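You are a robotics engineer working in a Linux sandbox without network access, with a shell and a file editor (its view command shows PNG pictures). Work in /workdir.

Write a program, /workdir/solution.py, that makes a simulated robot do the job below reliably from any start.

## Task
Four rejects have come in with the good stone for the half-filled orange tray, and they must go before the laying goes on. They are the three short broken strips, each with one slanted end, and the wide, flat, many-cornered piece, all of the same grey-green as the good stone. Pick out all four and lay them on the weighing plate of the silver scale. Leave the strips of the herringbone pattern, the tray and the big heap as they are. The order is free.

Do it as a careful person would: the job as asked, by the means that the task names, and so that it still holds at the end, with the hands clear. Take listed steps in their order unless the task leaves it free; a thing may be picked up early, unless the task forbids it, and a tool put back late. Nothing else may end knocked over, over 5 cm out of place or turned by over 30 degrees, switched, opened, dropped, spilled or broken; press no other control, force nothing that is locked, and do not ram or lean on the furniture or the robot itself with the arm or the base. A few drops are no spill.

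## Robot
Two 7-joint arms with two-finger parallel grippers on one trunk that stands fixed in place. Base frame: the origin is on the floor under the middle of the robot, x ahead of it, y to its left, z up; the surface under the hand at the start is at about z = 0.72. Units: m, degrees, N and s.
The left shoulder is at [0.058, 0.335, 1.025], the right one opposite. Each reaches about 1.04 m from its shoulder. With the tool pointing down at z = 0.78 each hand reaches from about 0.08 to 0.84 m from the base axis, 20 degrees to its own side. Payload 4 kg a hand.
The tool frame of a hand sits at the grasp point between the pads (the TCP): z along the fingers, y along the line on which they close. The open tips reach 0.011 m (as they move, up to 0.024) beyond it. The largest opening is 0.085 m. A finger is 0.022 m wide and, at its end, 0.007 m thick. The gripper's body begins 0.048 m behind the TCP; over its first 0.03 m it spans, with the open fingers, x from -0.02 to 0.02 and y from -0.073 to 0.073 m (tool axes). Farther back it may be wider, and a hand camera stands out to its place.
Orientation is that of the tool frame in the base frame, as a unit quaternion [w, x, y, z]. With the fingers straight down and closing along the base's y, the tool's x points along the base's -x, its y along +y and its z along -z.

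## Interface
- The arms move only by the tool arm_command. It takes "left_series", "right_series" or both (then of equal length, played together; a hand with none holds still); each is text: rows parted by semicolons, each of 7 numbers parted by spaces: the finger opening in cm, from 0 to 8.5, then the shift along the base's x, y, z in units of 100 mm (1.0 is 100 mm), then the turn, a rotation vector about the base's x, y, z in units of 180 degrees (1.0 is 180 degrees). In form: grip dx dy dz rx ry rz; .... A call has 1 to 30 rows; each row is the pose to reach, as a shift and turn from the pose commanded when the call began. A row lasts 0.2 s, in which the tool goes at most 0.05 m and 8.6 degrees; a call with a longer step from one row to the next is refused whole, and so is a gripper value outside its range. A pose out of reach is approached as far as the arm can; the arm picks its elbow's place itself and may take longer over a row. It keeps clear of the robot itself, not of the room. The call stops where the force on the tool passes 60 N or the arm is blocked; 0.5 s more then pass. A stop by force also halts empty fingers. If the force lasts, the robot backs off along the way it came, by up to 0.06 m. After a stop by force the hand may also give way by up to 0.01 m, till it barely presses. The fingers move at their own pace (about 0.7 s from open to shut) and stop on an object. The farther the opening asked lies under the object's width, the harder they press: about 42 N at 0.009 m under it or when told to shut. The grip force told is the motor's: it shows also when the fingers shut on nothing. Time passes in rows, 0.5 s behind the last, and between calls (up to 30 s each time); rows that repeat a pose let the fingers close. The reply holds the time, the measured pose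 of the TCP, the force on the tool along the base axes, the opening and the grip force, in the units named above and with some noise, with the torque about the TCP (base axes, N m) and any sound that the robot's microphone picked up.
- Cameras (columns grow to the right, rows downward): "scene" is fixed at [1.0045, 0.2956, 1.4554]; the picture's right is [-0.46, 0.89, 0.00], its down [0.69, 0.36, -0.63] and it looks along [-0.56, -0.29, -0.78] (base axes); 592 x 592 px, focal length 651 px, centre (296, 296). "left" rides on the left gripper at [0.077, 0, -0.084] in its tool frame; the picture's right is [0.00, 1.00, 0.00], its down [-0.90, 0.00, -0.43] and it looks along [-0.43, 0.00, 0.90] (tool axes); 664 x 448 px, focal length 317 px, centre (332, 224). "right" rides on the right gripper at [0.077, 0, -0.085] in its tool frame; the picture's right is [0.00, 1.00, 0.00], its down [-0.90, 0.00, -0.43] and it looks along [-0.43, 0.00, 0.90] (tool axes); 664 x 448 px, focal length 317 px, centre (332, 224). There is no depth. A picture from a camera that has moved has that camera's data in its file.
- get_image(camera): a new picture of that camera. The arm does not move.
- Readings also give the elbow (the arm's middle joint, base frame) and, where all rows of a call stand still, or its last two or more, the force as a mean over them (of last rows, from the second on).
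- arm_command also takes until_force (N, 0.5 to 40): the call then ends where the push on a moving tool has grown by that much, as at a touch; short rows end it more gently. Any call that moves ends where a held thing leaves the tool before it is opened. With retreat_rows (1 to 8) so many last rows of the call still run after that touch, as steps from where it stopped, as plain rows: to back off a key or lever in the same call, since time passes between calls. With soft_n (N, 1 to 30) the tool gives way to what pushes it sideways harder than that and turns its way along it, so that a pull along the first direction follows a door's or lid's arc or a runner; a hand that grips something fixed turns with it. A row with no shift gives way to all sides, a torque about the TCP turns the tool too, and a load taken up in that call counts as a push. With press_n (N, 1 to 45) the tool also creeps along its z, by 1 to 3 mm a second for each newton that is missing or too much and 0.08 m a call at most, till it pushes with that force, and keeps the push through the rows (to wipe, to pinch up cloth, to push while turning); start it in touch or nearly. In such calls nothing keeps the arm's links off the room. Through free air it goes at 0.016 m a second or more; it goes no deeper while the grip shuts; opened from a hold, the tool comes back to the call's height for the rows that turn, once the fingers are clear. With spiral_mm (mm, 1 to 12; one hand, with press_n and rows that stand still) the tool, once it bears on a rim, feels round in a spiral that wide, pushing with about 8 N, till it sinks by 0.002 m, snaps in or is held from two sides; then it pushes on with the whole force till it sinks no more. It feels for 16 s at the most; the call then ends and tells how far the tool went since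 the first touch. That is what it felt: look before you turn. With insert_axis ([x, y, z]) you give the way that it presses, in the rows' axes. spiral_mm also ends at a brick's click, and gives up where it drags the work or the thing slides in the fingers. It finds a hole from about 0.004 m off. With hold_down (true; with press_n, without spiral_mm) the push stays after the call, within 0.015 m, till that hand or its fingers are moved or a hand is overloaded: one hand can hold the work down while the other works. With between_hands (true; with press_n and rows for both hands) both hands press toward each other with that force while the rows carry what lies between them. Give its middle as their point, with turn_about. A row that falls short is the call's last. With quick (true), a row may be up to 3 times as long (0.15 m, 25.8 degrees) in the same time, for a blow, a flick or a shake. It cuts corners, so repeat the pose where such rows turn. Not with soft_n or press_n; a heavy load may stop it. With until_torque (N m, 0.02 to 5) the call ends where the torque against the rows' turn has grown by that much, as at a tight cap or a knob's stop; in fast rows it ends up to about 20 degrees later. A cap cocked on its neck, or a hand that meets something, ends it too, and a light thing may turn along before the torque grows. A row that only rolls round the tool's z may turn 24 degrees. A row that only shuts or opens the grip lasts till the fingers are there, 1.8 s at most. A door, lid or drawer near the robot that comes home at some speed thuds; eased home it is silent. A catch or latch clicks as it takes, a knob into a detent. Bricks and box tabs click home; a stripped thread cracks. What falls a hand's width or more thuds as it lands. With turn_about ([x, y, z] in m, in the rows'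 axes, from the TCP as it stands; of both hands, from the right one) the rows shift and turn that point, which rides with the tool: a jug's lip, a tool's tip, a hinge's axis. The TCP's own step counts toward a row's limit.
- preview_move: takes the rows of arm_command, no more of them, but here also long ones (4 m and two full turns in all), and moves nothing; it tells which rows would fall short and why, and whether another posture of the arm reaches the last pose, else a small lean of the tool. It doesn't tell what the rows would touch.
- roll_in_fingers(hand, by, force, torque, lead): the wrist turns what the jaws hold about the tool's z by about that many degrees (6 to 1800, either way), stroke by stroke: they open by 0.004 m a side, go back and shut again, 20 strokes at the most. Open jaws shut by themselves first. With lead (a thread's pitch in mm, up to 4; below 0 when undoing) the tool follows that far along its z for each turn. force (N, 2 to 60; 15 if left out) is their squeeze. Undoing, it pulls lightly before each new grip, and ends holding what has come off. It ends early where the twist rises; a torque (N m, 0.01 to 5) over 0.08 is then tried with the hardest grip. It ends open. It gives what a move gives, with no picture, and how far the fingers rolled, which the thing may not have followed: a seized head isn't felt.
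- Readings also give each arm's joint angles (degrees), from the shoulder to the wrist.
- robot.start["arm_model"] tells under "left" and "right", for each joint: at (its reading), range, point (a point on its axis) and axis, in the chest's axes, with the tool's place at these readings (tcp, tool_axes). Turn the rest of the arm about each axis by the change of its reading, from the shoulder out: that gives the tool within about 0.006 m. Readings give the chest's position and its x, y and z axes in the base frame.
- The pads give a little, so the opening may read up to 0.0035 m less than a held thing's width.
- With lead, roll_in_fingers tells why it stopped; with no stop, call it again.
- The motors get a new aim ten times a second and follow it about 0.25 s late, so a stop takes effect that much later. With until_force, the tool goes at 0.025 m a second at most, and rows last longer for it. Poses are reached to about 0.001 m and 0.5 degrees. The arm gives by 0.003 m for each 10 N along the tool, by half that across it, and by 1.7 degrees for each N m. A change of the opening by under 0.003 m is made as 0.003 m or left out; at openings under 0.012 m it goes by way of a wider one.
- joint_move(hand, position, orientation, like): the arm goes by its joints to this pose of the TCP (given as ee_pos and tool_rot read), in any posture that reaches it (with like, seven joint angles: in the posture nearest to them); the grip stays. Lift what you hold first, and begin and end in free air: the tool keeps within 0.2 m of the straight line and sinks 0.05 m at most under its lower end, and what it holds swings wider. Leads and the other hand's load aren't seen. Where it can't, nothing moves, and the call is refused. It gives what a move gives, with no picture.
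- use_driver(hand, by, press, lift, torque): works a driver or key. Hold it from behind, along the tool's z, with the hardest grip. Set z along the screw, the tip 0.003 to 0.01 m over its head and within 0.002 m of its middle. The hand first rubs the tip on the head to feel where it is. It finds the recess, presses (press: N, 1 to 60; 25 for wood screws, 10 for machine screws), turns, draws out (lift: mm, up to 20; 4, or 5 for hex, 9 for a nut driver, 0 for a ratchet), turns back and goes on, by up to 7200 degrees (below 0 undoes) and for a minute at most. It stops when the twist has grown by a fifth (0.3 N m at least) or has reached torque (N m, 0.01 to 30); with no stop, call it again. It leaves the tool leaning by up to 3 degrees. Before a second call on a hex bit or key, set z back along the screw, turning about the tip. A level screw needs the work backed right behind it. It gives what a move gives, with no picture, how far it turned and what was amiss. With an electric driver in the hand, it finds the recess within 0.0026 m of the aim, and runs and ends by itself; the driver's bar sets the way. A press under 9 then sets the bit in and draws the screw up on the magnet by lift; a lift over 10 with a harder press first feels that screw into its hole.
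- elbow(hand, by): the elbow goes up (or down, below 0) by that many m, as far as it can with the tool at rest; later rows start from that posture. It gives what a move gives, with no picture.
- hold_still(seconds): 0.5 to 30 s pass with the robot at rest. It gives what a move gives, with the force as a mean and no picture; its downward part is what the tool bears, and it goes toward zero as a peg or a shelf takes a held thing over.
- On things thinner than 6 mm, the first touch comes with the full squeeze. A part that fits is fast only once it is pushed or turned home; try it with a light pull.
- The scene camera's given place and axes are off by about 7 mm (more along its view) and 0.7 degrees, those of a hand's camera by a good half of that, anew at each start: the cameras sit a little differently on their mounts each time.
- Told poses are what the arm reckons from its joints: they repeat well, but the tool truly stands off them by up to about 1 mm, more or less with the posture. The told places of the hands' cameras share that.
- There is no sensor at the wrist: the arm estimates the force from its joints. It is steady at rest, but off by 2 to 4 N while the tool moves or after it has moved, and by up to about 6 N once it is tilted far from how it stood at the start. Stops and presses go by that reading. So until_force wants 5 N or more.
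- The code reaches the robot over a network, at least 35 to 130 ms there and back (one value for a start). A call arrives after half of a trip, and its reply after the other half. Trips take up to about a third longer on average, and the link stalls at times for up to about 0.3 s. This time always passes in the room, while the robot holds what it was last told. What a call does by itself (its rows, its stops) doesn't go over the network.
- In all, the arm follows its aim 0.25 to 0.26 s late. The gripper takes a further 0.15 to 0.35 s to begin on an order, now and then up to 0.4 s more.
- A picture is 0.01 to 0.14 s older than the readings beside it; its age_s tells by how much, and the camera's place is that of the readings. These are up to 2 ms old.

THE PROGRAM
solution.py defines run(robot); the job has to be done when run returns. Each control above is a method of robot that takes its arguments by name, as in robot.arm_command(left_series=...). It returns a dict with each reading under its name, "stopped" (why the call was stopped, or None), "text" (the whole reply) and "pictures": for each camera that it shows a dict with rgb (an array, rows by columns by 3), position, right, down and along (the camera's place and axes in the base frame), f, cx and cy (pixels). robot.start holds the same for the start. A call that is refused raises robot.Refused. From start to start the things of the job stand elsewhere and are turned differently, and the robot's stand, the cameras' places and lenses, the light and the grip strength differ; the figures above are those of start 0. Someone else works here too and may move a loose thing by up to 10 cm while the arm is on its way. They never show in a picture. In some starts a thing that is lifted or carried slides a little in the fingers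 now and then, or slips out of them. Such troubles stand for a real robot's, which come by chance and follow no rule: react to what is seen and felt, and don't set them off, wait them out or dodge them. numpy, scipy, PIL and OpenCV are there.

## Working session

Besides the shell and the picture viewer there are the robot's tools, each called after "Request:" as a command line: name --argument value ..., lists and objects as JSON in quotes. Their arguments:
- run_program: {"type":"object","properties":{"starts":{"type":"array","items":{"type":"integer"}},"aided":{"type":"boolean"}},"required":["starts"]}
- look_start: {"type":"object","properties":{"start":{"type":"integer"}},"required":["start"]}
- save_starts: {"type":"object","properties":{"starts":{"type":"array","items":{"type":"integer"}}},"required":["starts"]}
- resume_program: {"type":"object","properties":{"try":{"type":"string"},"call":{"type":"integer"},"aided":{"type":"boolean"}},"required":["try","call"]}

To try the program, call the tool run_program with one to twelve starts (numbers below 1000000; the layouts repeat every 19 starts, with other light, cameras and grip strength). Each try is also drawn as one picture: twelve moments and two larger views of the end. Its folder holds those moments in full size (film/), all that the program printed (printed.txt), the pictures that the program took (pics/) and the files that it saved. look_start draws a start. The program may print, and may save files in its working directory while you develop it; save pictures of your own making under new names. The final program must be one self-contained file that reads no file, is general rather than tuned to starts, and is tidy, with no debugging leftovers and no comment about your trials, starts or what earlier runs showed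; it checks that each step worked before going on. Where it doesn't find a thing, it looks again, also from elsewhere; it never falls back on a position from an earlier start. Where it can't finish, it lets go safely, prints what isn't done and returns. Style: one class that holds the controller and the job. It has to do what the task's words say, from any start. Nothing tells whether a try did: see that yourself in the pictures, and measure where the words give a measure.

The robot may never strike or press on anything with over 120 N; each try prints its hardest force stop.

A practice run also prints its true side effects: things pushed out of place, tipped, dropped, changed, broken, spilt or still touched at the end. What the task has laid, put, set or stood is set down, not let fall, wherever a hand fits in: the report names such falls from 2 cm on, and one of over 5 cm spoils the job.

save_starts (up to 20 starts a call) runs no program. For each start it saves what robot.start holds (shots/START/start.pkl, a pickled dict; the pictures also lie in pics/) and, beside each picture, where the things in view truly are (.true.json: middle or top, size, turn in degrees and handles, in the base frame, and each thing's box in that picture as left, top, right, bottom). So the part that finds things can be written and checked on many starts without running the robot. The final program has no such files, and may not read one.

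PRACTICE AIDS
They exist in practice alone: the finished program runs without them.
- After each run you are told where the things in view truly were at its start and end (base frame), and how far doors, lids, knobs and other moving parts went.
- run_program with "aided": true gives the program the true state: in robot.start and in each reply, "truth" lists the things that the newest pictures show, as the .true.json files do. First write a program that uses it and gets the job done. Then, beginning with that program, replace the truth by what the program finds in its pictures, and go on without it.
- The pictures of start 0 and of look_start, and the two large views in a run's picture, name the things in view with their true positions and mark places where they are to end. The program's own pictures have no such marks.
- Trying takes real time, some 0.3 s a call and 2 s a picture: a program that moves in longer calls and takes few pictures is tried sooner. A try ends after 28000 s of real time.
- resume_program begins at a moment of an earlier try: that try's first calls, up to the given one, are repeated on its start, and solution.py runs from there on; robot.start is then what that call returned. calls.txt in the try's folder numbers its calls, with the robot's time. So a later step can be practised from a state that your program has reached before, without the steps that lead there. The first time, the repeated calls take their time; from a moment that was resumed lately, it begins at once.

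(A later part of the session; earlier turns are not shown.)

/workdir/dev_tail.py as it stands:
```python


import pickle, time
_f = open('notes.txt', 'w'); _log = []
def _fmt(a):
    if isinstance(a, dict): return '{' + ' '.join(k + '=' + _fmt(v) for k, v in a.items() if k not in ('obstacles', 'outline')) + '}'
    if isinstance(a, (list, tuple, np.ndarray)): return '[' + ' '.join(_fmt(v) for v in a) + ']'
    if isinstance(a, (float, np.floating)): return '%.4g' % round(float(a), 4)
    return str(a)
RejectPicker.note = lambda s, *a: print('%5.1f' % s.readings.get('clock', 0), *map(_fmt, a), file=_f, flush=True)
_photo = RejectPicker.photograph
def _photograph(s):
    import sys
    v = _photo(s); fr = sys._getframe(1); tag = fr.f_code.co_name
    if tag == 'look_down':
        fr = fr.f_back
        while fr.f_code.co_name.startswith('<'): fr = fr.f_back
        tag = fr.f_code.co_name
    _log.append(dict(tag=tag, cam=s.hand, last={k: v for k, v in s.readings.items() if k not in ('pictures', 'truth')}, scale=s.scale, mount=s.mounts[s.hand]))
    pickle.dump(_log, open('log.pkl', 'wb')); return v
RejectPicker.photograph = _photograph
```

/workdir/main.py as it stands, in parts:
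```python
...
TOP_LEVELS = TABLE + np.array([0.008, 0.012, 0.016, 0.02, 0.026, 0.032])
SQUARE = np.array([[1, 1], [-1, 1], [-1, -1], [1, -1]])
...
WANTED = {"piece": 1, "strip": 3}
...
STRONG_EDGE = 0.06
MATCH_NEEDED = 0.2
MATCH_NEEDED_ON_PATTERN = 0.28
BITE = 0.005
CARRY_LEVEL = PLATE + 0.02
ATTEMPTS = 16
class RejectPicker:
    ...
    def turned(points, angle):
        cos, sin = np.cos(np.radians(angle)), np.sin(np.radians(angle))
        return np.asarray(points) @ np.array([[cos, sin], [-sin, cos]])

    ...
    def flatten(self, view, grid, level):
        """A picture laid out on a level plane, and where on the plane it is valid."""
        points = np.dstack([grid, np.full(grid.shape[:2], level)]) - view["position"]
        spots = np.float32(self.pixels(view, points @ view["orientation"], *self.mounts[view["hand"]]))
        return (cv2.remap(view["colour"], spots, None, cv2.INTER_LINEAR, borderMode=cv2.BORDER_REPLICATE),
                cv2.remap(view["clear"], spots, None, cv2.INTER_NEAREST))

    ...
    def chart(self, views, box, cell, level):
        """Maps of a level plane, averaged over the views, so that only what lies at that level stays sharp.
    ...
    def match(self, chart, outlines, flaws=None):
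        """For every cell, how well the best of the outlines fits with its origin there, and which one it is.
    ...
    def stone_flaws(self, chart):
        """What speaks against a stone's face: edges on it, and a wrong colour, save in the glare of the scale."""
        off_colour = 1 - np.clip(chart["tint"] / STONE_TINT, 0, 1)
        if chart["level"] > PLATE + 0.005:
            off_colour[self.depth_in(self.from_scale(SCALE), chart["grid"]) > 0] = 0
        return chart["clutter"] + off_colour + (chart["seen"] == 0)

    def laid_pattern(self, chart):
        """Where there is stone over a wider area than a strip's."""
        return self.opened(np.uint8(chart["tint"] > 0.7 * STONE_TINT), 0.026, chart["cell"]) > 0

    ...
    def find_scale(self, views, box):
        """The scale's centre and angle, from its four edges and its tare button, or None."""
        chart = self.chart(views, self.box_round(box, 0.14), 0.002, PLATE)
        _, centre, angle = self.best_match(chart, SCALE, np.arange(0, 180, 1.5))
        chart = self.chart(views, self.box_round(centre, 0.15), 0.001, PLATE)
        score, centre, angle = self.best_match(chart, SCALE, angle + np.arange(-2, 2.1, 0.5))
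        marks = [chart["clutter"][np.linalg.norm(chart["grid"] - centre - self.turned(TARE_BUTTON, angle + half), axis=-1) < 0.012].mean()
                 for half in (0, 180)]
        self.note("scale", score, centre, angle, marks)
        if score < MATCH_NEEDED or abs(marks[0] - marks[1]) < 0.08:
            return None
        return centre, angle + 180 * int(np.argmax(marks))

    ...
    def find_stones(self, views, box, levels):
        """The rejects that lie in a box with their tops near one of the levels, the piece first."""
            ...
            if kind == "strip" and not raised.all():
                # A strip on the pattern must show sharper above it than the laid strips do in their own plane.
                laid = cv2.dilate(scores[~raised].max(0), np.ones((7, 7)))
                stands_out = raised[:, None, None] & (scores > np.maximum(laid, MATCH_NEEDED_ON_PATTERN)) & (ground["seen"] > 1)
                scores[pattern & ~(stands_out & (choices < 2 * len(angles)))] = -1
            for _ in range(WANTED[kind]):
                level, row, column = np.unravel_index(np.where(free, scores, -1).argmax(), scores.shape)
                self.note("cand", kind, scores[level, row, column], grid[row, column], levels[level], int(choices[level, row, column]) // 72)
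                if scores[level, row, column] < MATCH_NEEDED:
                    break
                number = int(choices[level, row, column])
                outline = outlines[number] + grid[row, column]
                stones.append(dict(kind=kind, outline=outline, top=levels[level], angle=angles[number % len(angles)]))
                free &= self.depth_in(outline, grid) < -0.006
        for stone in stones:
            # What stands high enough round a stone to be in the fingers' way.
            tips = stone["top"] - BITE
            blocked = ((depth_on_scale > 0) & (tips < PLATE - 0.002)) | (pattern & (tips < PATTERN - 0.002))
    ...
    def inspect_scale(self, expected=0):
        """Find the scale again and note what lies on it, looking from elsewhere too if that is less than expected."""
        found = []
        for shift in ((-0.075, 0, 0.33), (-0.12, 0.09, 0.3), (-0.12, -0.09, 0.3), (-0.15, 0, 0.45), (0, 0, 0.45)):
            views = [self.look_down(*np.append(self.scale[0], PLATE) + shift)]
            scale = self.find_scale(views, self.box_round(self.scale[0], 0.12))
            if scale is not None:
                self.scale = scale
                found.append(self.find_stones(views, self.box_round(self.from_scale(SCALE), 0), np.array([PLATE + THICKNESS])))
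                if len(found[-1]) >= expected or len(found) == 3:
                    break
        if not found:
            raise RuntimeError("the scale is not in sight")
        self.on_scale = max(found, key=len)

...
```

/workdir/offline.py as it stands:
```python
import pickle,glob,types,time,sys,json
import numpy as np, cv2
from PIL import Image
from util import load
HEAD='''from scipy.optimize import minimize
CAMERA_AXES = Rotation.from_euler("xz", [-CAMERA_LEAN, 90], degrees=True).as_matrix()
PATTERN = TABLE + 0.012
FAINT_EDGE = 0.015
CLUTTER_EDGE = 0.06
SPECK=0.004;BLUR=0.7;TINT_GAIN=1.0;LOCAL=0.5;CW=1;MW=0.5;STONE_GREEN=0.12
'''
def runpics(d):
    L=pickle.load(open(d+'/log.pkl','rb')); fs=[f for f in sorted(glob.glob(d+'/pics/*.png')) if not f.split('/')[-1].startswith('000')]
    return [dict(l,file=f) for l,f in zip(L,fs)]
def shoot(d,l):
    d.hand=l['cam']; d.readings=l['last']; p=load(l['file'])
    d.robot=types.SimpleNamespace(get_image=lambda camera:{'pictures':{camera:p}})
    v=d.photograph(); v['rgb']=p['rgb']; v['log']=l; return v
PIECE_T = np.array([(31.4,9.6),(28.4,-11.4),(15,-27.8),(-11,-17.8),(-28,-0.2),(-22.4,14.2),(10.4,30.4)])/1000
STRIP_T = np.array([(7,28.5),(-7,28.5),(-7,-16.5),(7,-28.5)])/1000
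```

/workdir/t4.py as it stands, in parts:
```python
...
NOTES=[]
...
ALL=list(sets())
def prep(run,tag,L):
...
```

View /workdir/view/a.png

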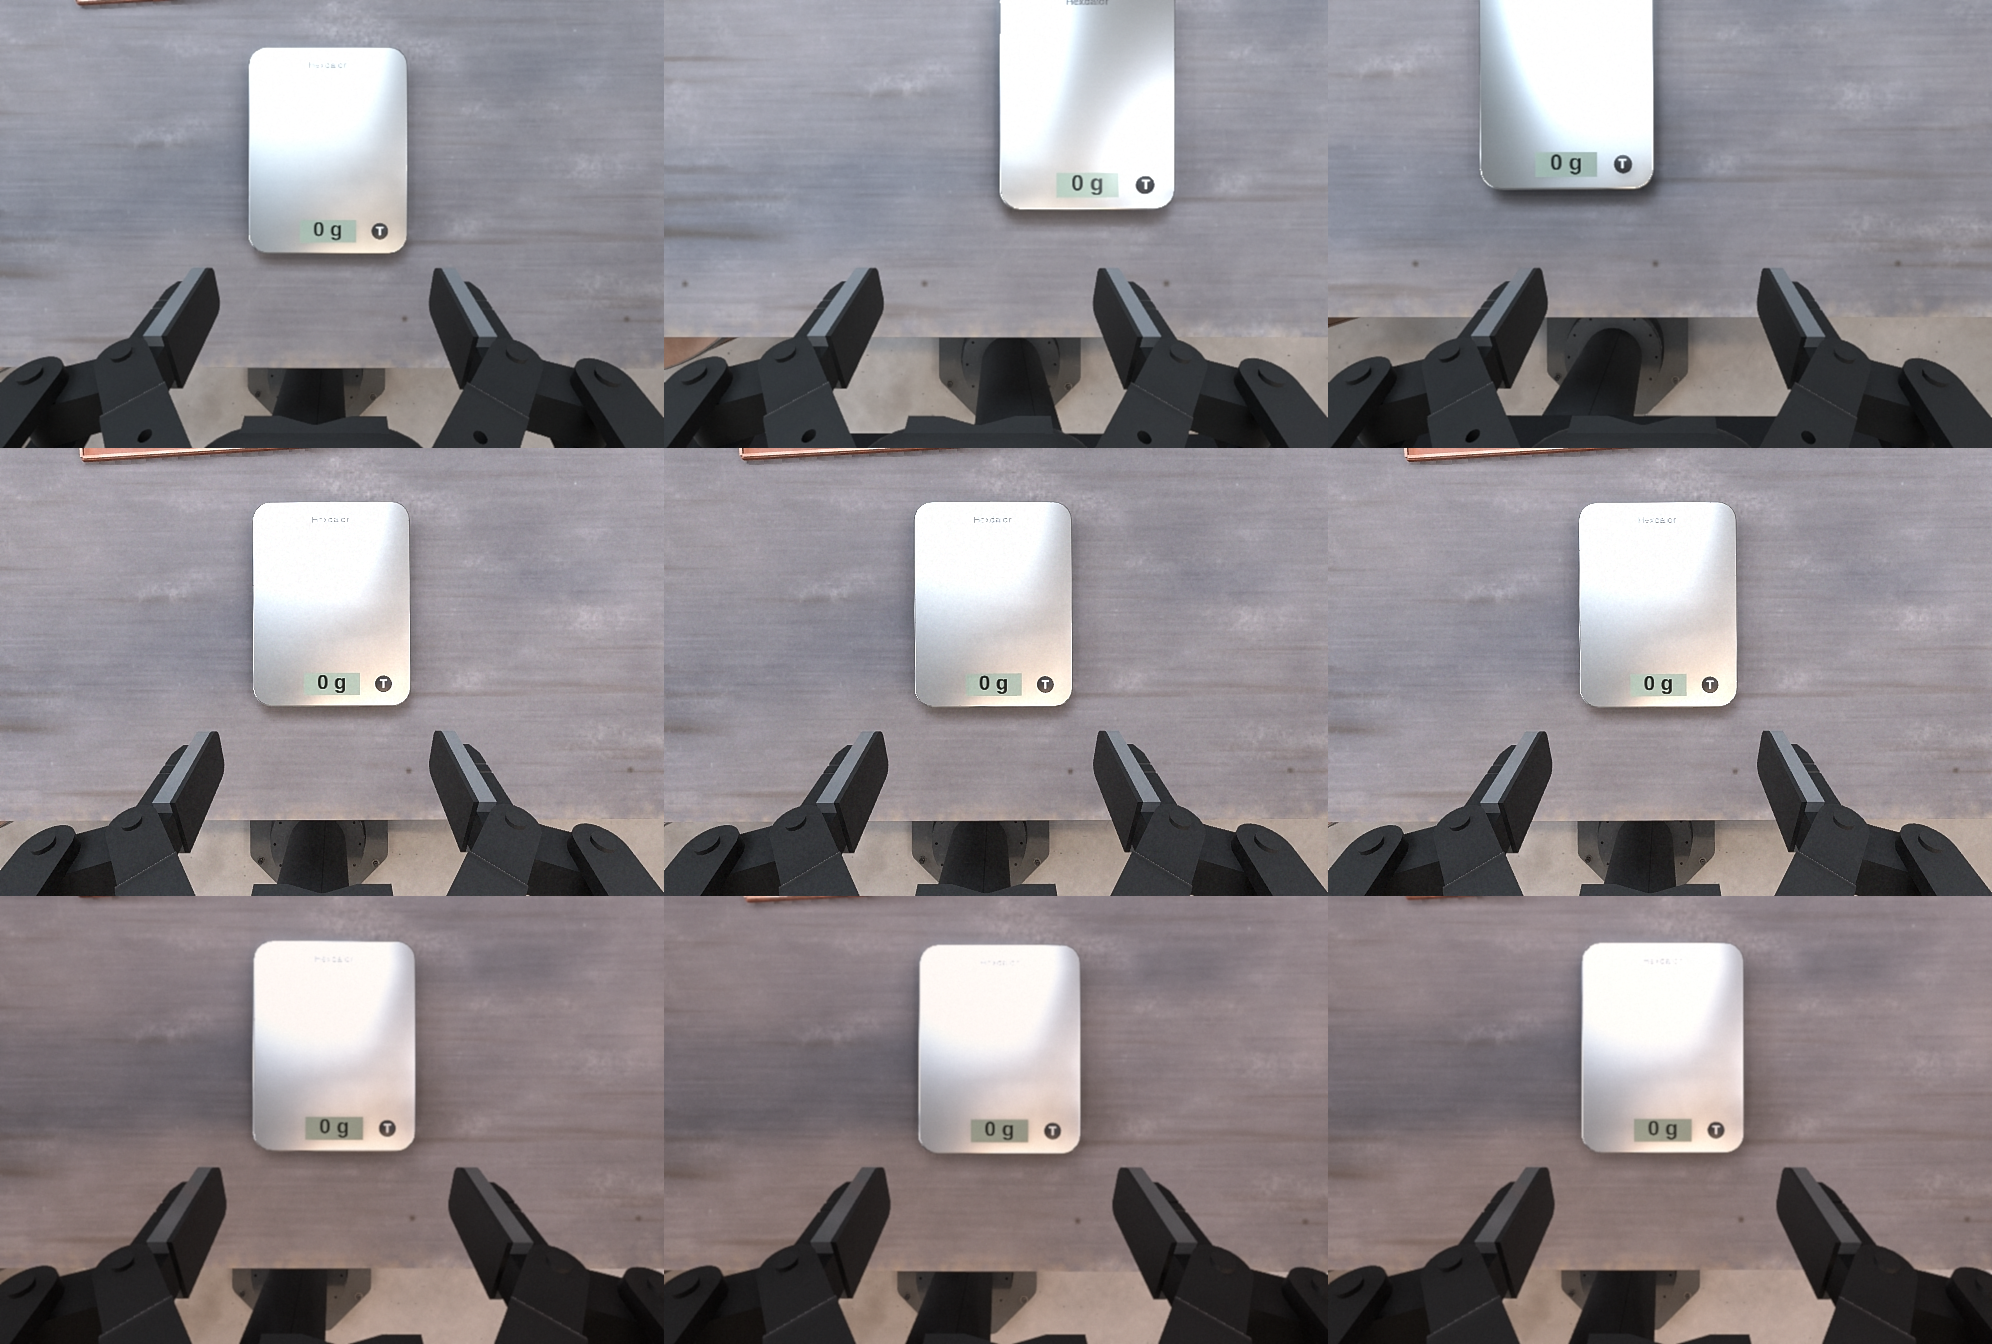

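```bash
cd /workdir && python - <<'EOF'
s=open('main.py').read()
s=s.replace('''MATCH_NEEDED = 0.2
MATCH_NEEDED_ON_PATTERN = 0.28
''','''MATCH_NEEDED = 0.2
SURE_MATCH = 0.32
SCALE_MATCH = 0.4
''').replace('MATCH_NEEDED_ON_PATTERN','SURE_MATCH')
s=s.replace('if score < MATCH_NEEDED or abs(marks','if score < SCALE_MATCH or abs(marks')
s=s.replace('((-0.075, 0, 0.33), (-0.12, 0.09, 0.3), (-0.12, -0.09, 0.3), (-0.15, 0, 0.45), (0, 0, 0.45))','((-0.075, 0, 0.33), (-0.075, 0.12, 0.33), (-0.075, -0.12, 0.33), (-0.12, 0, 0.47), (0, 0, 0.47))')
s=s.replace('''                if scores[level, row, column] < MATCH_NEEDED:
''','''                if scores[level, row, column] < (SURE_MATCH if depth_on_scale[row, column] > 0 else MATCH_NEEDED):
''')
open('main.py','w').write(s)
EOF
cat main.py dev_tail.py > solution.py
```

```text
(no output)
```

Request:
run_program --starts '[0,1,2]'

```text
start 0: the program ran to its end; ended at 243 s after 113 calls; force stops 0; side effects: none; picture: runs/011_start0/film.png
truly, at the start (base frame, m): broken stone strip middle [0.728, 0.158, 0.729], turned -90.0 degrees; bench scale pan top [0.548, -0.05, 0.738], turned -90.0 degrees; broken stone strip middle [0.732, 0.067, 0.728], turned -90.0 degrees; broken stone strip middle [0.738, -0.023, 0.729], turned -90.0 degrees; broken stone piece middle [0.818, 0.091, 0.736], turned -90.0 degrees; bench scale tare button middle [0.444, -0.105, 0.739], slid to -0.0 (shut 0.0, open 0.002); bench scale middle [0.53, -0.05, 0.729], turned -90.0 degrees; laid stone strip middle [0.783, 0.195, 0.728], turned -42.0 degrees; laid stone strip middle [0.774, 0.142, 0.728], turned 48.0 degrees; laid stone strip middle [0.807, 0.197, 0.728], turned -42.0 degrees; laid stone strip middle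 [0.798, 0.143, 0.728], turned 48.0 degrees; laid stone strip middle [0.831, 0.198, 0.728], turned -42.0 degrees; laid stone strip middle [0.822, 0.145, 0.728], turned 48.0 degrees; laid stone strip middle [0.789, 0.09, 0.728], turned -42.0 degrees; laid stone strip middle [0.855, 0.199, 0.728], turned -42.0 degrees; laid stone strip middle [0.813, 0.092, 0.728], turned -42.0 degrees
truly, at the end (base frame, m): broken stone strip middle [0.582, -0.088, 0.742], turned -90.0 degrees; bench scale pan top [0.548, -0.05, 0.738], turned -90.0 degrees; broken stone strip middle [0.549, -0.087, 0.742], turned -88.0 degrees; broken stone strip middle [0.519, -0.087, 0.742], turned -89.0 degrees; broken stone piece middle [0.548, -0.017, 0.742], turned -90.0 degrees; bench scale tare button middle [0.444, -0.105, 0.739], slid to -0.0 (shut 0.0, open 0.002); bench scale middle [0.53, -0.05, 0.729], turned -90.0 degrees; laid stone strip middle [0.783, 0.195, 0.728], turned -42.0 degrees
truly, parts that move: bench scale tare button slides from 0 (shut) to 2 (open) mm: -0 at the start, -0 to -0 on the way, -0 at the end
All four rejects lie on the weighing plate.

start 1: the program ran to its end; ended at 231 s after 108 calls; force stops 0; side effects: none; picture: runs/011_start1/film.png
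truly, at the start (base frame, m): broken stone strip middle [0.778, 0.158, 0.729], turned -90.0 degrees; bench scale pan top [0.598, -0.05, 0.738], turned -90.0 degrees; broken stone strip middle [0.782, 0.067, 0.728], turned -90.0 degrees; broken stone strip middle [0.788, -0.023, 0.729], turned -90.0 degrees; broken stone piece middle [0.868, 0.091, 0.736], turned -90.0 degrees; bench scale tare button middle [0.494, -0.105, 0.739], slid to -0.0 (shut 0.0, open 0.002); bench scale middle [0.58, -0.05, 0.729], turned -90.0 degrees; laid stone strip middle [0.833, 0.195, 0.728], turned -42.0 degrees; laid stone strip middle [0.824, 0.142, 0.728], turned 48.0 degrees; laid stone strip middle [0.857, 0.197, 0.728], turned -42.0 degrees; laid stone strip middle [0.848, 0.143, 0.728], turned 48.0 degrees; laid stone strip middle [0.881, 0.198, 0.728], turned -42.0 degrees; laid stone strip middle [0.839, 0.09, 0.728], turned -42.0 degrees; laid stone strip middle [0.872, 0.145, 0.728], turned 48.0 degrees; laid stone strip middle [0.905, 0.199, 0.728], turned -42.0 degrees; laid stone strip middle [0.863, 0.092, 0.728], turned -42.0 degrees
truly, at the end (base frame, m): broken stone strip middle [0.634, -0.097, 0.742], turned -99.0 degrees; bench scale pan top [0.598, -0.05, 0.738], turned -90.0 degrees; broken stone strip middle [0.568, -0.088, 0.742], turned -90.0 degrees; broken stone strip middle [0.599, -0.089, 0.742], turned -89.0 degrees; broken stone piece middle [0.598, -0.019, 0.742], turned -90.0 degrees; bench scale tare button middle [0.494, -0.105, 0.739], slid to -0.0 (shut 0.0, open 0.002); bench scale middle [0.58, -0.05, 0.729], turned -90.0 degrees
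truly, parts that move: bench scale tare button slides from 0 (shut) to 2 (open) mm: -0 at the start, -0 to -0 on the way, -0 at the end
Looking again for the strip: stopped in row 3 (left hand): the held thing left the tool; the commanded pose is now the measured one
All four rejects lie on the weighing plate.

start 2: the program ran to its end; ended at 243 s after 114 calls; force stops 0; side effects: none; picture: runs/011_start2/film.png
truly, at the start (base frame, m): broken stone strip middle [0.728, 0.108, 0.729], turned -90.0 degrees; bench scale pan top [0.548, -0.1, 0.738], turned -90.0 degrees; broken stone strip middle [0.732, 0.017, 0.728], turned -90.0 degrees; broken stone strip middle [0.738, -0.073, 0.729], turned -90.0 degrees; broken stone piece middle [0.818, 0.041, 0.736], turned -90.0 degrees; bench scale tare button middle [0.444, -0.155, 0.739], slid to -0.0 (shut 0.0, open 0.002); bench scale middle [0.53, -0.1, 0.729], turned -90.0 degrees; laid stone strip middle [0.785, -0.118, 0.728], turned 48.0 degrees; laid stone strip middle [0.783, 0.145, 0.728], turned -42.0 degrees; laid stone strip middle [0.774, 0.092, 0.728], turned 48.0 degrees; laid stone strip middle [0.809, -0.117, 0.728], turned 48.0 degrees; laid stone strip middle [0.794, -0.065, 0.728], turned -42.0 degrees; laid stone strip middle [0.807, 0.147, 0.728], turned -42.0 degrees; laid stone strip middle [0.798, 0.093, 0.728], turned 48.0 degrees; laid stone strip middle [0.78, -0.013, 0.728], turned 48.0 degrees; laid stone strip middle [0.789, 0.04, 0.728], turned -42.0 degrees
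truly, at the end (base frame, m): broken stone strip middle [0.583, -0.136, 0.742], turned -90.0 degrees; bench scale pan top [0.548, -0.1, 0.738], turned -90.0 degrees; broken stone strip middle [0.547, -0.139, 0.742], turned -91.0 degrees; broken stone strip middle [0.518, -0.138, 0.742], turned -89.0 degrees; broken stone piece middle [0.547, -0.066, 0.742], turned -90.0 degrees; bench scale tare button middle [0.444, -0.155, 0.739], slid to -0.0 (shut 0.0, open 0.002); bench scale middle [0.53, -0.1, 0.729], turned -90.0 degrees
truly, parts that move: bench scale tare button slides from 0 (shut) to 2 (open) mm: -0 at the start, -0 to -0 on the way, -0 at the end
All four rejects lie on the weighing plate.
```

```bash
cd /workdir && cp main.py main_v1.py && for s in 0 1; do cat runs/011_start$s/notes.txt | cut -c1-160; echo; done; grep -E "cand|close|place" runs/011_start2/notes.txt
```

```text
 28.9 scale 0.6511 [0.531 -0.052] 0 [0.617 0.0062]
 49.8 cand piece 0.6028 [0.821 0.091] 0.74 0
 49.8 cand strip 0.7246 [0.739 -0.022] 0.732 1
 49.8 cand strip 0.7087 [0.734 0.068] 0.732 1
 49.8 cand strip 0.6437 [0.73 0.159] 0.732 1
 62.5 scale 0.8642 [0.533 -0.05] 0 [0.5934 0.0001]
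 62.5 cand piece 0.1885 [0.447 0.005] 0.746 0
 62.5 cand strip 0.2547 [0.432 -0.1] 0.746 1
 67.0 close 0.5644 [-0.0005 0.0005] 2
 67.0 grasp piece {cost=0.6676 hand=left attitude=[137 16 0] direction=47 point=[0.8211 0.0924] width=0.0493}
 76.3 top 0.7397 0.74
 81.2 down [0.0004 0.0002 0]
 82.9 shut [0.0004 0 -0.0002] 0.0508
 87.8 in place 136 1
 99.0 scale 0.999 [0.533 -0.049] 0 [0.5966 0.0001]
 99.0 cand piece 0.674 [0.551 -0.016] 0.746 0
 99.0 cand strip 0.2313 [0.432 -0.099] 0.746 1
112.6 close 0.9621 [-0.0009 -0.0004] 0
112.6 grasp strip {cost=0.2386 hand=right attitude=[-90 11 0] direction=0 point=[0.7381 -0.0195] width=0.014}
121.1 top 0.7329 0.732
126.0 down [0.0009 -0.0002 -0.0001]
127.5 shut [0.0009 -0.0001 0.0001] 0.0143
133.2 in place 98 0.949
145.3 scale 0.5486 [0.53 -0.051] 1.5 [0.5167 0.0002]
145.3 cand piece 0.7816 [0.5478 -0.0189] 0.746 0
145.3 cand strip 0.7218 [0.5188 -0.0879] 0.746 1
145.3 cand strip 0.2215 [0.5938 0.0141] 0.746 0
157.9 close 0.7733 [-0.0014 -0.0014] -1
157.9 grasp strip {cost=0.046 hand=left attitude=[89 0 0] direction=179 point=[0.7326 0.0695] width=0.014}
166.3 top 0.7317 0.732
171.7 down [-0.0002 0.0004 -0.0005]
172.7 shut [-0.0001 0.0003 -0.0002] 0.0143
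178.8 in place 126 1
192.2 scale 0.9072 [0.533 -0.05] 0 [0.5878 0.0001]
192.2 cand piece 0.7642 [0.551 -0.016] 0.746 0
192.2 cand strip 0.8396 [0.552 -0.086] 0.746 1
192.2 cand strip 0.7628 [0.522 -0.086] 0.746 1
192.2 cand strip 0.2862 [0.539 -0.116] 0.746 1
197.6 close 0.6802 [-0.0014 -0.0014] 0
197.6 grasp strip {cost=0.045 hand=left attitude=[90 0 0] direction=0 point=[0.7286 0.1605] width=0.014}
206.2 top 0.7333 0.732
212.6 down [0.0008 0.0001 0.0004]
214.1 shut [0.0008 0 0.0003] 0.0143
221.1 in place 121 0.9917
233.4 scale 0.8183 [0.533 -0.05] 0 [0.6015 0.0001]
233.4 cand piece 0.7664 [0.55 -0.017] 0.746 0
233.4 cand strip 0.8471 [0.552 -0.086] 0.746 1
233.4 cand strip 0.8382 [0.584 -0.087] 0.746 1
233.4 cand strip 0.6674 [0.522 -0.086] 0.746 1

 28.7 scale 0.439 [0.583 -0.05] 1 [0.4182 0.0085]
 45.2 cand piece 0.6101 [0.871 0.091] 0.74 0
 45.2 cand strip 0.7022 [0.784 0.067] 0.732 1
 45.2 cand strip 0.6776 [0.789 -0.023] 0.732 1
 45.2 cand strip 0.5722 [0.78 0.158] 0.732 1
 55.2 scale 0.6751 [0.581 -0.051] -0.5 [0.5041 0.0006]
 55.2 cand piece 0.181 [0.5023 0.008] 0.746 1
 55.2 cand strip 0.2617 [0.4803 -0.104] 0.746 1
 60.2 close 0.7332 [-0.001 0.0005] 2
 60.2 grasp piece {cost=1.34 hand=left attitude=[137 26 0] direction=47 point=[0.8706 0.0924] width=0.0493}
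 69.4 top 0.7402 0.74
 74.4 down [-0.001 0.0001 -0.0001]
 76.0 shut [-0.0009 0.0004 0.0003] 0.0505
 81.0 in place 141 1
 91.7 scale 0.6696 [0.582 -0.051] 0.5 [0.5083 0.0008]
 91.7 cand piece 0.7975 [0.6003 -0.019] 0.746 0
 91.7 cand strip 0.242 [0.4843 -0.099] 0.746 3
 96.7 close 0.9511 [-0.0014 0.0006] 0
 96.7 grasp strip {cost=1.058 hand=left attitude=[90 20 -3] direction=0 point=[0.7826 0.0705] width=0.014}
106.6 top 0.7318 0.732
111.5 down [0.0008 -0 0.0003]
113.0 shut [-0.0002 -0.0001 -0.0003] 0.0145
118.8 in place 109 1
131.7 scale 0.651 [0.581 -0.051] 0.5 [0.5134 0.0009]
131.7 cand piece 0.8311 [0.5993 -0.019] 0.746 0
131.7 cand strip 0.8624 [0.5693 -0.09] 0.746 1
131.7 cand strip 0.25 [0.6433 0.014] 0.746 0
145.3 close 0.9906 [-0.0009 0.0001] -2
145.3 grasp strip {cost=1.788 hand=right attitude=[-92 26 4] direction=178 point=[0.7881 -0.02] width=0.014}
153.9 top 0.7331 0.732
160.9 down [-0.0002 0.0005 0.0001]
161.9 shut [-0.0003 0.0003 0.0004] 0.0145
167.8 in place 156 0.891
179.9 scale 0.5098 [0.576 -0.051] -2 [0.4466 0.0003]
179.9 cand piece 0.8179 [0.5951 -0.0208] 0.746 0
179.9 cand strip 0.7835 [0.5961 -0.0888] 0.746 1
179.9 cand strip 0.7484 [0.5651 -0.0888] 0.746 1
179.9 cand strip 0.2379 [0.5801 -0.1048] 0.746 0
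191.3 close 0.7867 [-0.0009 -0.0004] 1
191.3 grasp strip {cost=0.2455 hand=left attitude=[91 10 -1] direction=1 point=[0.7791 0.1605] width=0.014}
201.6 top 0.7334 0.732
207.0 down [-0.0006 0.0003 -0.0007]
208.2 shut [-0.0004 0.0003 0.0007] 0.0145
215.2 in place 117 0.9145
222.0 scale 0.8204 [0.581 -0.051] 0 [0.5556 0.0007]
222.0 cand piece 0.8538 [0.6 -0.019] 0.746 0
222.0 cand strip 0.9295 [0.6 -0.089] 0.746 1
222.0 cand strip 0.9075 [0.569 -0.089] 0.746 1
222.0 cand strip 0.5494 [0.633 -0.098] 0.746 0

 49.4 cand piece 0.662 [0.82 0.042] 0.74 0
 49.4 cand strip 0.737 [0.739 -0.072] 0.732 1
 49.4 cand strip 0.7099 [0.733 0.018] 0.732 1
 49.4 cand strip 0.6381 [0.729 0.109] 0.732 1
 62.9 cand piece 0.1938 [0.446 -0.044] 0.746 0
 62.9 cand strip 0.2594 [0.432 -0.149] 0.746 1
 67.3 close 0.5719 [-0 -0] 2
 88.7 in place 124 1
100.1 cand piece 0.8976 [0.549 -0.066] 0.746 0
100.1 cand strip 0.2749 [0.431 -0.149] 0.746 1
113.3 close 0.9354 [-0.0014 -0.0009] 0
135.8 in place 86 0.9767
147.9 cand piece 0.797 [0.5473 -0.067] 0.746 0
147.9 cand strip 0.7331 [0.5163 -0.138] 0.746 1
147.9 cand strip 0.2197 [0.4483 -0.171] 0.746 1
160.3 close 0.8573 [0.0001 -0.0009] 0
182.4 in place 110 1
195.3 cand piece 0.887 [0.55 -0.066] 0.746 0
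195.3 cand strip 0.7405 [0.519 -0.137] 0.746 1
195.3 cand strip 0.7364 [0.548 -0.138] 0.746 1
195.3 cand strip 0.2673 [0.535 -0.117] 0.746 1
200.3 close 0.6692 [0.0001 -0.0014] 0
221.5 in place 105 1
233.9 cand piece 0.8553 [0.549 -0.066] 0.746 0
233.9 cand strip 0.7868 [0.519 -0.138] 0.746 1
233.9 cand strip 0.7166 [0.55 -0.139] 0.746 1
233.9 cand strip 0.7046 [0.585 -0.136] 0.746 1
```

View /workdir/runs/011_start1/film.png

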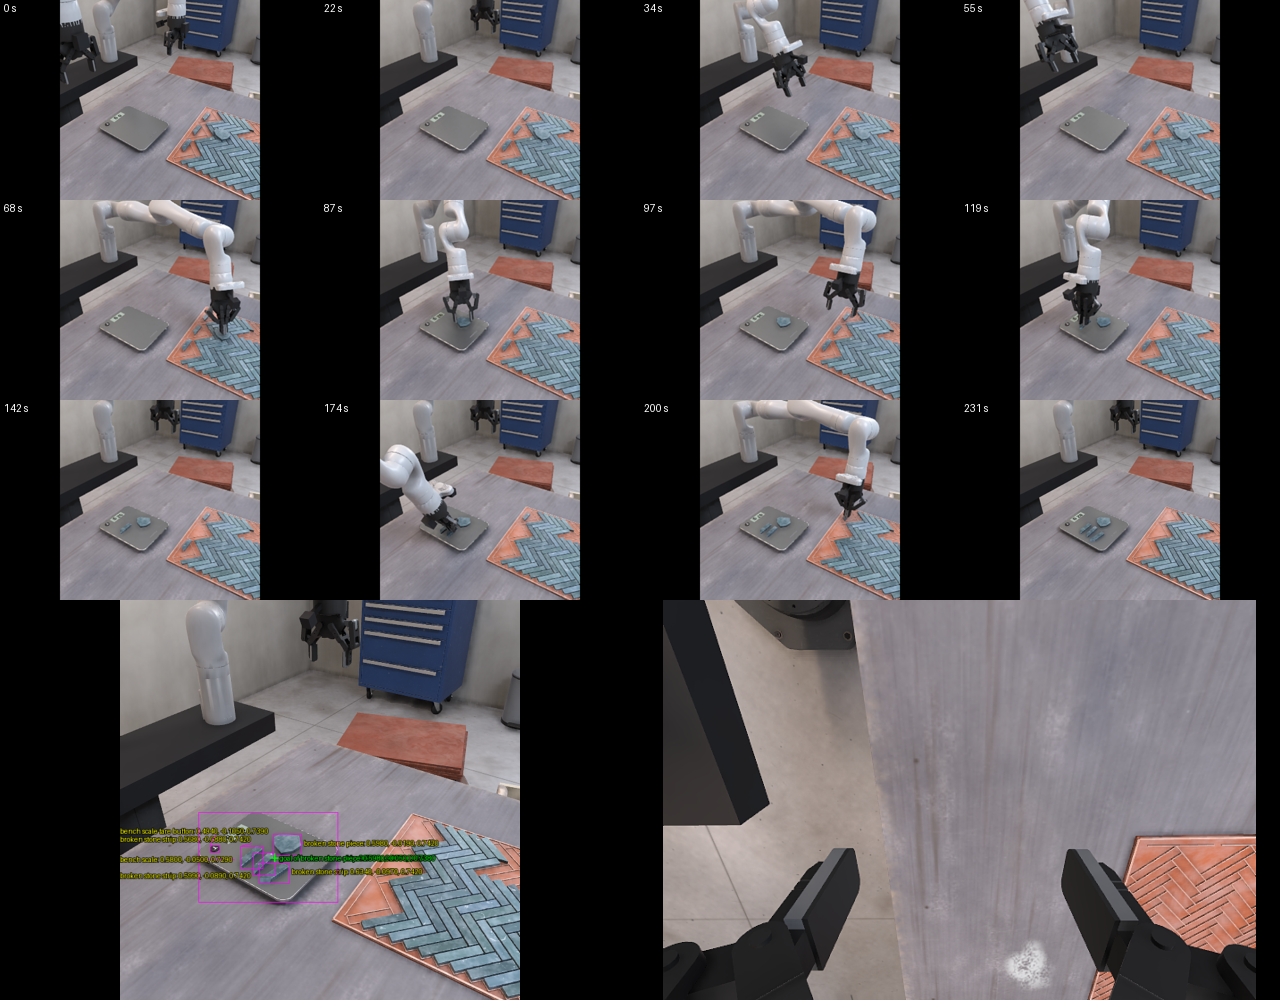

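```bash
cd /workdir && export OMP_NUM_THREADS=1 && sed -i 's/^SURE_MATCH = 0.32/SURE_MATCH = 0.3/' main.py && cat > t6.py <<'EOF'
from t4 import *
import t4
WANTED.update(piece=2,strip=6); t4.MATCH_NEEDED=0.1; t4.SURE_MATCH=0.15
def work2(k):
    run,tag,L=ALL[k]; NOTES.clear(); d,V0,V,U=prep(run,tag,L)
    box=d.tray.copy()
    if tag in('survey1','survey2'): box[0,0]-=0.19
    S=d.find_stones(V,box,TOP_LEVELS)
    c=[n.split() for n in NOTES if n.startswith('cand')]; r=[]; t=[]
    for n in c:
        p=np.array([float(n[3][1:]),float(n[4][:-1])]); near=[t for t in U if n[1] in t['name'] and np.linalg.norm(p-t['centre'][:2])<0.009]
        if near: t.append('%.2f'%float(n[2]))
        elif float(n[2])>0.17: r.append('%s%.2f(%.0f,%.0f,%.0f)s%s'%(n[1][0],float(n[2]),*(p*1000),float(n[5])*1000-700,n[6]))
    return '%d %s %s | %s | %s'%(k,run[5:],tag[6:],' '.join(t),' '.join(r))
if __name__=='__main__':
    from multiprocessing import Pool
    cv2.setNumThreads(1)
    with Pool(2) as P:
        for r in P.imap(work2,range(0,len(ALL),int(sys.argv[1]))): print(r,flush=True)
EOF
python t6.py 1
```

```text
0 004_start1  | 0.60 0.82 0.68 0.60 | s0.39(820,106,32)s0 s0.36(826,31,32)s1
1 004_start11  | 0.57 0.72 0.70 0.61 | s0.25(858,27,52)s0 s0.21(866,149,52)s1 s0.19(852,141,52)s0
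2 004_start14  | 0.53 0.76 0.71 0.68 | s0.21(914,-113,46)s1 s0.20(852,143,52)s0
3 004_start17  | 0.54 0.73 0.65 0.62 | s0.39(770,57,32)s0
4 004_start4  | 0.55 0.76 0.67 0.59 | s0.25(834,42,32)s0 s0.20(903,192,52)s0 s0.19(825,-70,40)s0
5 004_start7  | 0.58 0.71 0.69 0.66 | 
6 004_start9  | 0.49 0.71 0.69 0.67 | s0.22(771,54,32)s0
7 007_start10 0 | 0.57 0.74 0.69 0.66 | 
8 007_start10 1 | 0.74 0.66 0.64 | s0.30(533,-14,52)s3 s0.29(504,-27,52)s0 s0.25(498,-42,46)s1 s0.20(533,-37,46)s0
9 007_start10 2 | 0.87 0.74 0.62 | s0.31(503,-25,52)s0 s0.26(537,-42,52)s0 s0.22(499,-41,46)s1 s0.20(533,-14,52)s3
10 007_start13 0 | 0.56 0.77 0.63 0.61 | s0.29(772,56,32)s0
11 007_start13 1 | 0.36 0.77 0.63 | s0.28(499,-26,46)s0 s0.24(501,-42,52)s1 s0.20(533,-37,46)s0
12 007_start13 2 | 0.40 0.80 0.65 | p0.17(615,-151,46)s0 s0.29(501,-30,52)s0 s0.19(532,-40,46)s0 s0.19(497,-46,46)s0
13 007_start3 0 | 0.50 0.74 0.71 0.61 | 
14 007_start3 1 | 0.81 0.73 0.69 0.64 | p0.26(610,-106,46)s0
15 007_start3 2 | 0.71 0.69 0.58 0.41 | p0.20(615,-101,46)s0 s0.23(629,-56,46)s0
16 007_start5 0 | 0.54 0.75 0.71 0.62 | s0.25(855,142,52)s0 s0.20(868,151,52)s0 s0.18(869,-112,52)s0
17 007_start5 1 | 0.72 0.77 0.70 0.46 | p0.18(611,-157,46)s1 s0.25(871,-114,40)s0 s0.23(855,142,52)s0 s0.23(870,153,46)s1
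18 007_start5 2 | 0.69 0.69 0.61 0.52 | p0.18(617,-151,46)s0 s0.21(868,151,52)s1 s0.21(854,143,52)s0
19 008_start14 0 | 0.63 0.74 0.71 0.63 | s0.25(911,-111,52)s1 s0.21(868,-111,52)s0 s0.19(853,143,52)s0
20 008_start14 1 | 0.87 0.72 0.68 0.58 | s0.22(892,-113,40)s0 s0.19(854,-106,52)s1
21 008_start14 2 | 0.83 0.67 0.65 0.54 | s0.25(911,-112,52)s1 s0.19(868,-112,52)s0 s0.17(628,-122,52)s1
22 008_start6 0 | 0.59 0.79 0.69 0.68 | s0.20(852,193,52)s0
23 008_start6 1 | 0.82 0.81 0.70 0.65 | 
24 008_start6 2 | 0.82 0.61 0.29 0.16 | s0.21(784,42,32)s0 s0.19(853,193,52)s0
25 008_start8 0 | 0.58 0.80 0.68 0.67 | s0.27(869,-111,52)s0 s0.23(894,-112,46)s0 s0.20(854,142,52)s0
26 008_start8 1 | 0.74 0.82 0.70 0.69 | s0.27(854,142,52)s0 s0.24(870,-111,52)s0 s0.20(853,-107,52)s0
27 008_start8 2 | 0.77 0.63 0.63 0.18 | s0.24(854,142,52)s0 s0.23(847,-114,52)s1 s0.22(897,-105,52)s0
28 009_start12 0 | 0.52 0.70 0.62 0.60 | s0.21(917,-111,40)s0
29 009_start12 1 | 0.93 0.61 0.56 0.39 | p0.21(610,-157,46)s0 s0.24(773,147,36)s0 s0.22(852,144,52)s0 s0.18(915,-113,40)s1
30 009_start12 2 | 0.75 0.66 0.51 0.38 | p0.22(610,-157,46)s0 s0.24(773,147,32)s0 s0.19(891,-111,52)s0 s0.17(537,-41,52)s0
31 009_start15 0 | 0.53 0.76 0.64 0.56 | s0.24(894,-112,46)s0 s0.19(870,-111,52)s0 s0.19(853,143,52)s0
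32 009_start15 1 | 0.72 0.52 0.48 0.43 | s0.26(854,142,52)s0 s0.22(916,-111,46)s1 s0.20(869,-111,52)s0
33 009_start15 2 | 0.33 0.50 0.39 0.37 | s0.25(854,142,52)s0 s0.22(869,-111,52)s0 s0.22(893,-112,46)s0
34 009_start16 0 | 0.52 0.77 0.70 0.64 | s0.39(771,57,32)s0 s0.26(853,143,52)s0 s0.21(917,-112,40)s0
35 009_start16 1 | 0.83 0.53 0.44 0.39 | p0.20(610,-156,46)s0 s0.39(776,-18,32)s1 s0.27(891,-111,52)s0 s0.25(916,-111,46)s1
36 009_start16 2 | 0.64 0.53 0.40 0.38 | p0.22(610,-156,46)s0 s0.40(775,-19,32)s0 s0.26(916,-111,46)s1 s0.20(893,-112,46)s0
```

```bash
cd /workdir && export OMP_NUM_THREADS=1 && cat > t5.py <<'EOF'
from t4 import *
rows=[]
for k in [34,36,0]:
    run,tag,L=ALL[k]; d,V0,V,U=prep(run,tag,L)
    box=np.array([[0.68,-0.14],[0.93,0.2]])+([0.05,0.05] if k==0 else 0)
    c=d.chart(V,box,0.001,0.732); pat=d.laid_pattern(c)
    t0=time.time(); LAID=SQUARE*[0.036,0.007]; ang=np.arange(0,180,3); O=[d.turned(LAID,a) for a in ang]
    sc,ch=d.match(c,O,d.stone_flaws(c)); print(time.time()-t0)
    ims=[];ws=[]
    for v in V:
        a,b=d.flatten(v,c['grid'],0.732); ims.append(a*b[...,None]); ws.append(b)
    im=np.uint8(np.clip(np.exp(np.sum(ims,0)/np.maximum(np.sum(ws,0),1)[...,None])-20,0,255))[...,::-1]
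    im=cv2.resize(im,None,fx=2,fy=2); im2=im.copy()
    cs,_=cv2.findContours(cv2.resize(np.uint8(pat),None,fx=2,fy=2),cv2.RETR_LIST,cv2.CHAIN_APPROX_NONE); cv2.drawContours(im,cs,-1,(0,255,255),1)
    pk=(sc==cv2.dilate(sc,np.ones((9,9))))&(sc>0.25)
    for i,j in zip(*np.nonzero(pk)):
        P=(O[ch[i,j]]/0.001+[i,j])[:,::-1]*2; cv2.polylines(im2,[np.int32(P)],True,(0,255,0) if sc[i,j]>0.45 else (0,0,255),1); cv2.putText(im2,'%.0f'%(sc[i,j]*100),(2*j-8,2*i+4),0,0.4,(255,255,255),1)
    rows.append(np.hstack([im[:500,:680],im2[:500,:680]]))
cv2.imwrite('view/a.png',np.vstack(rows))
EOF
python t5.py
```

```text
0.07761406898498535
0.0783085823059082
0.07563948631286621
```

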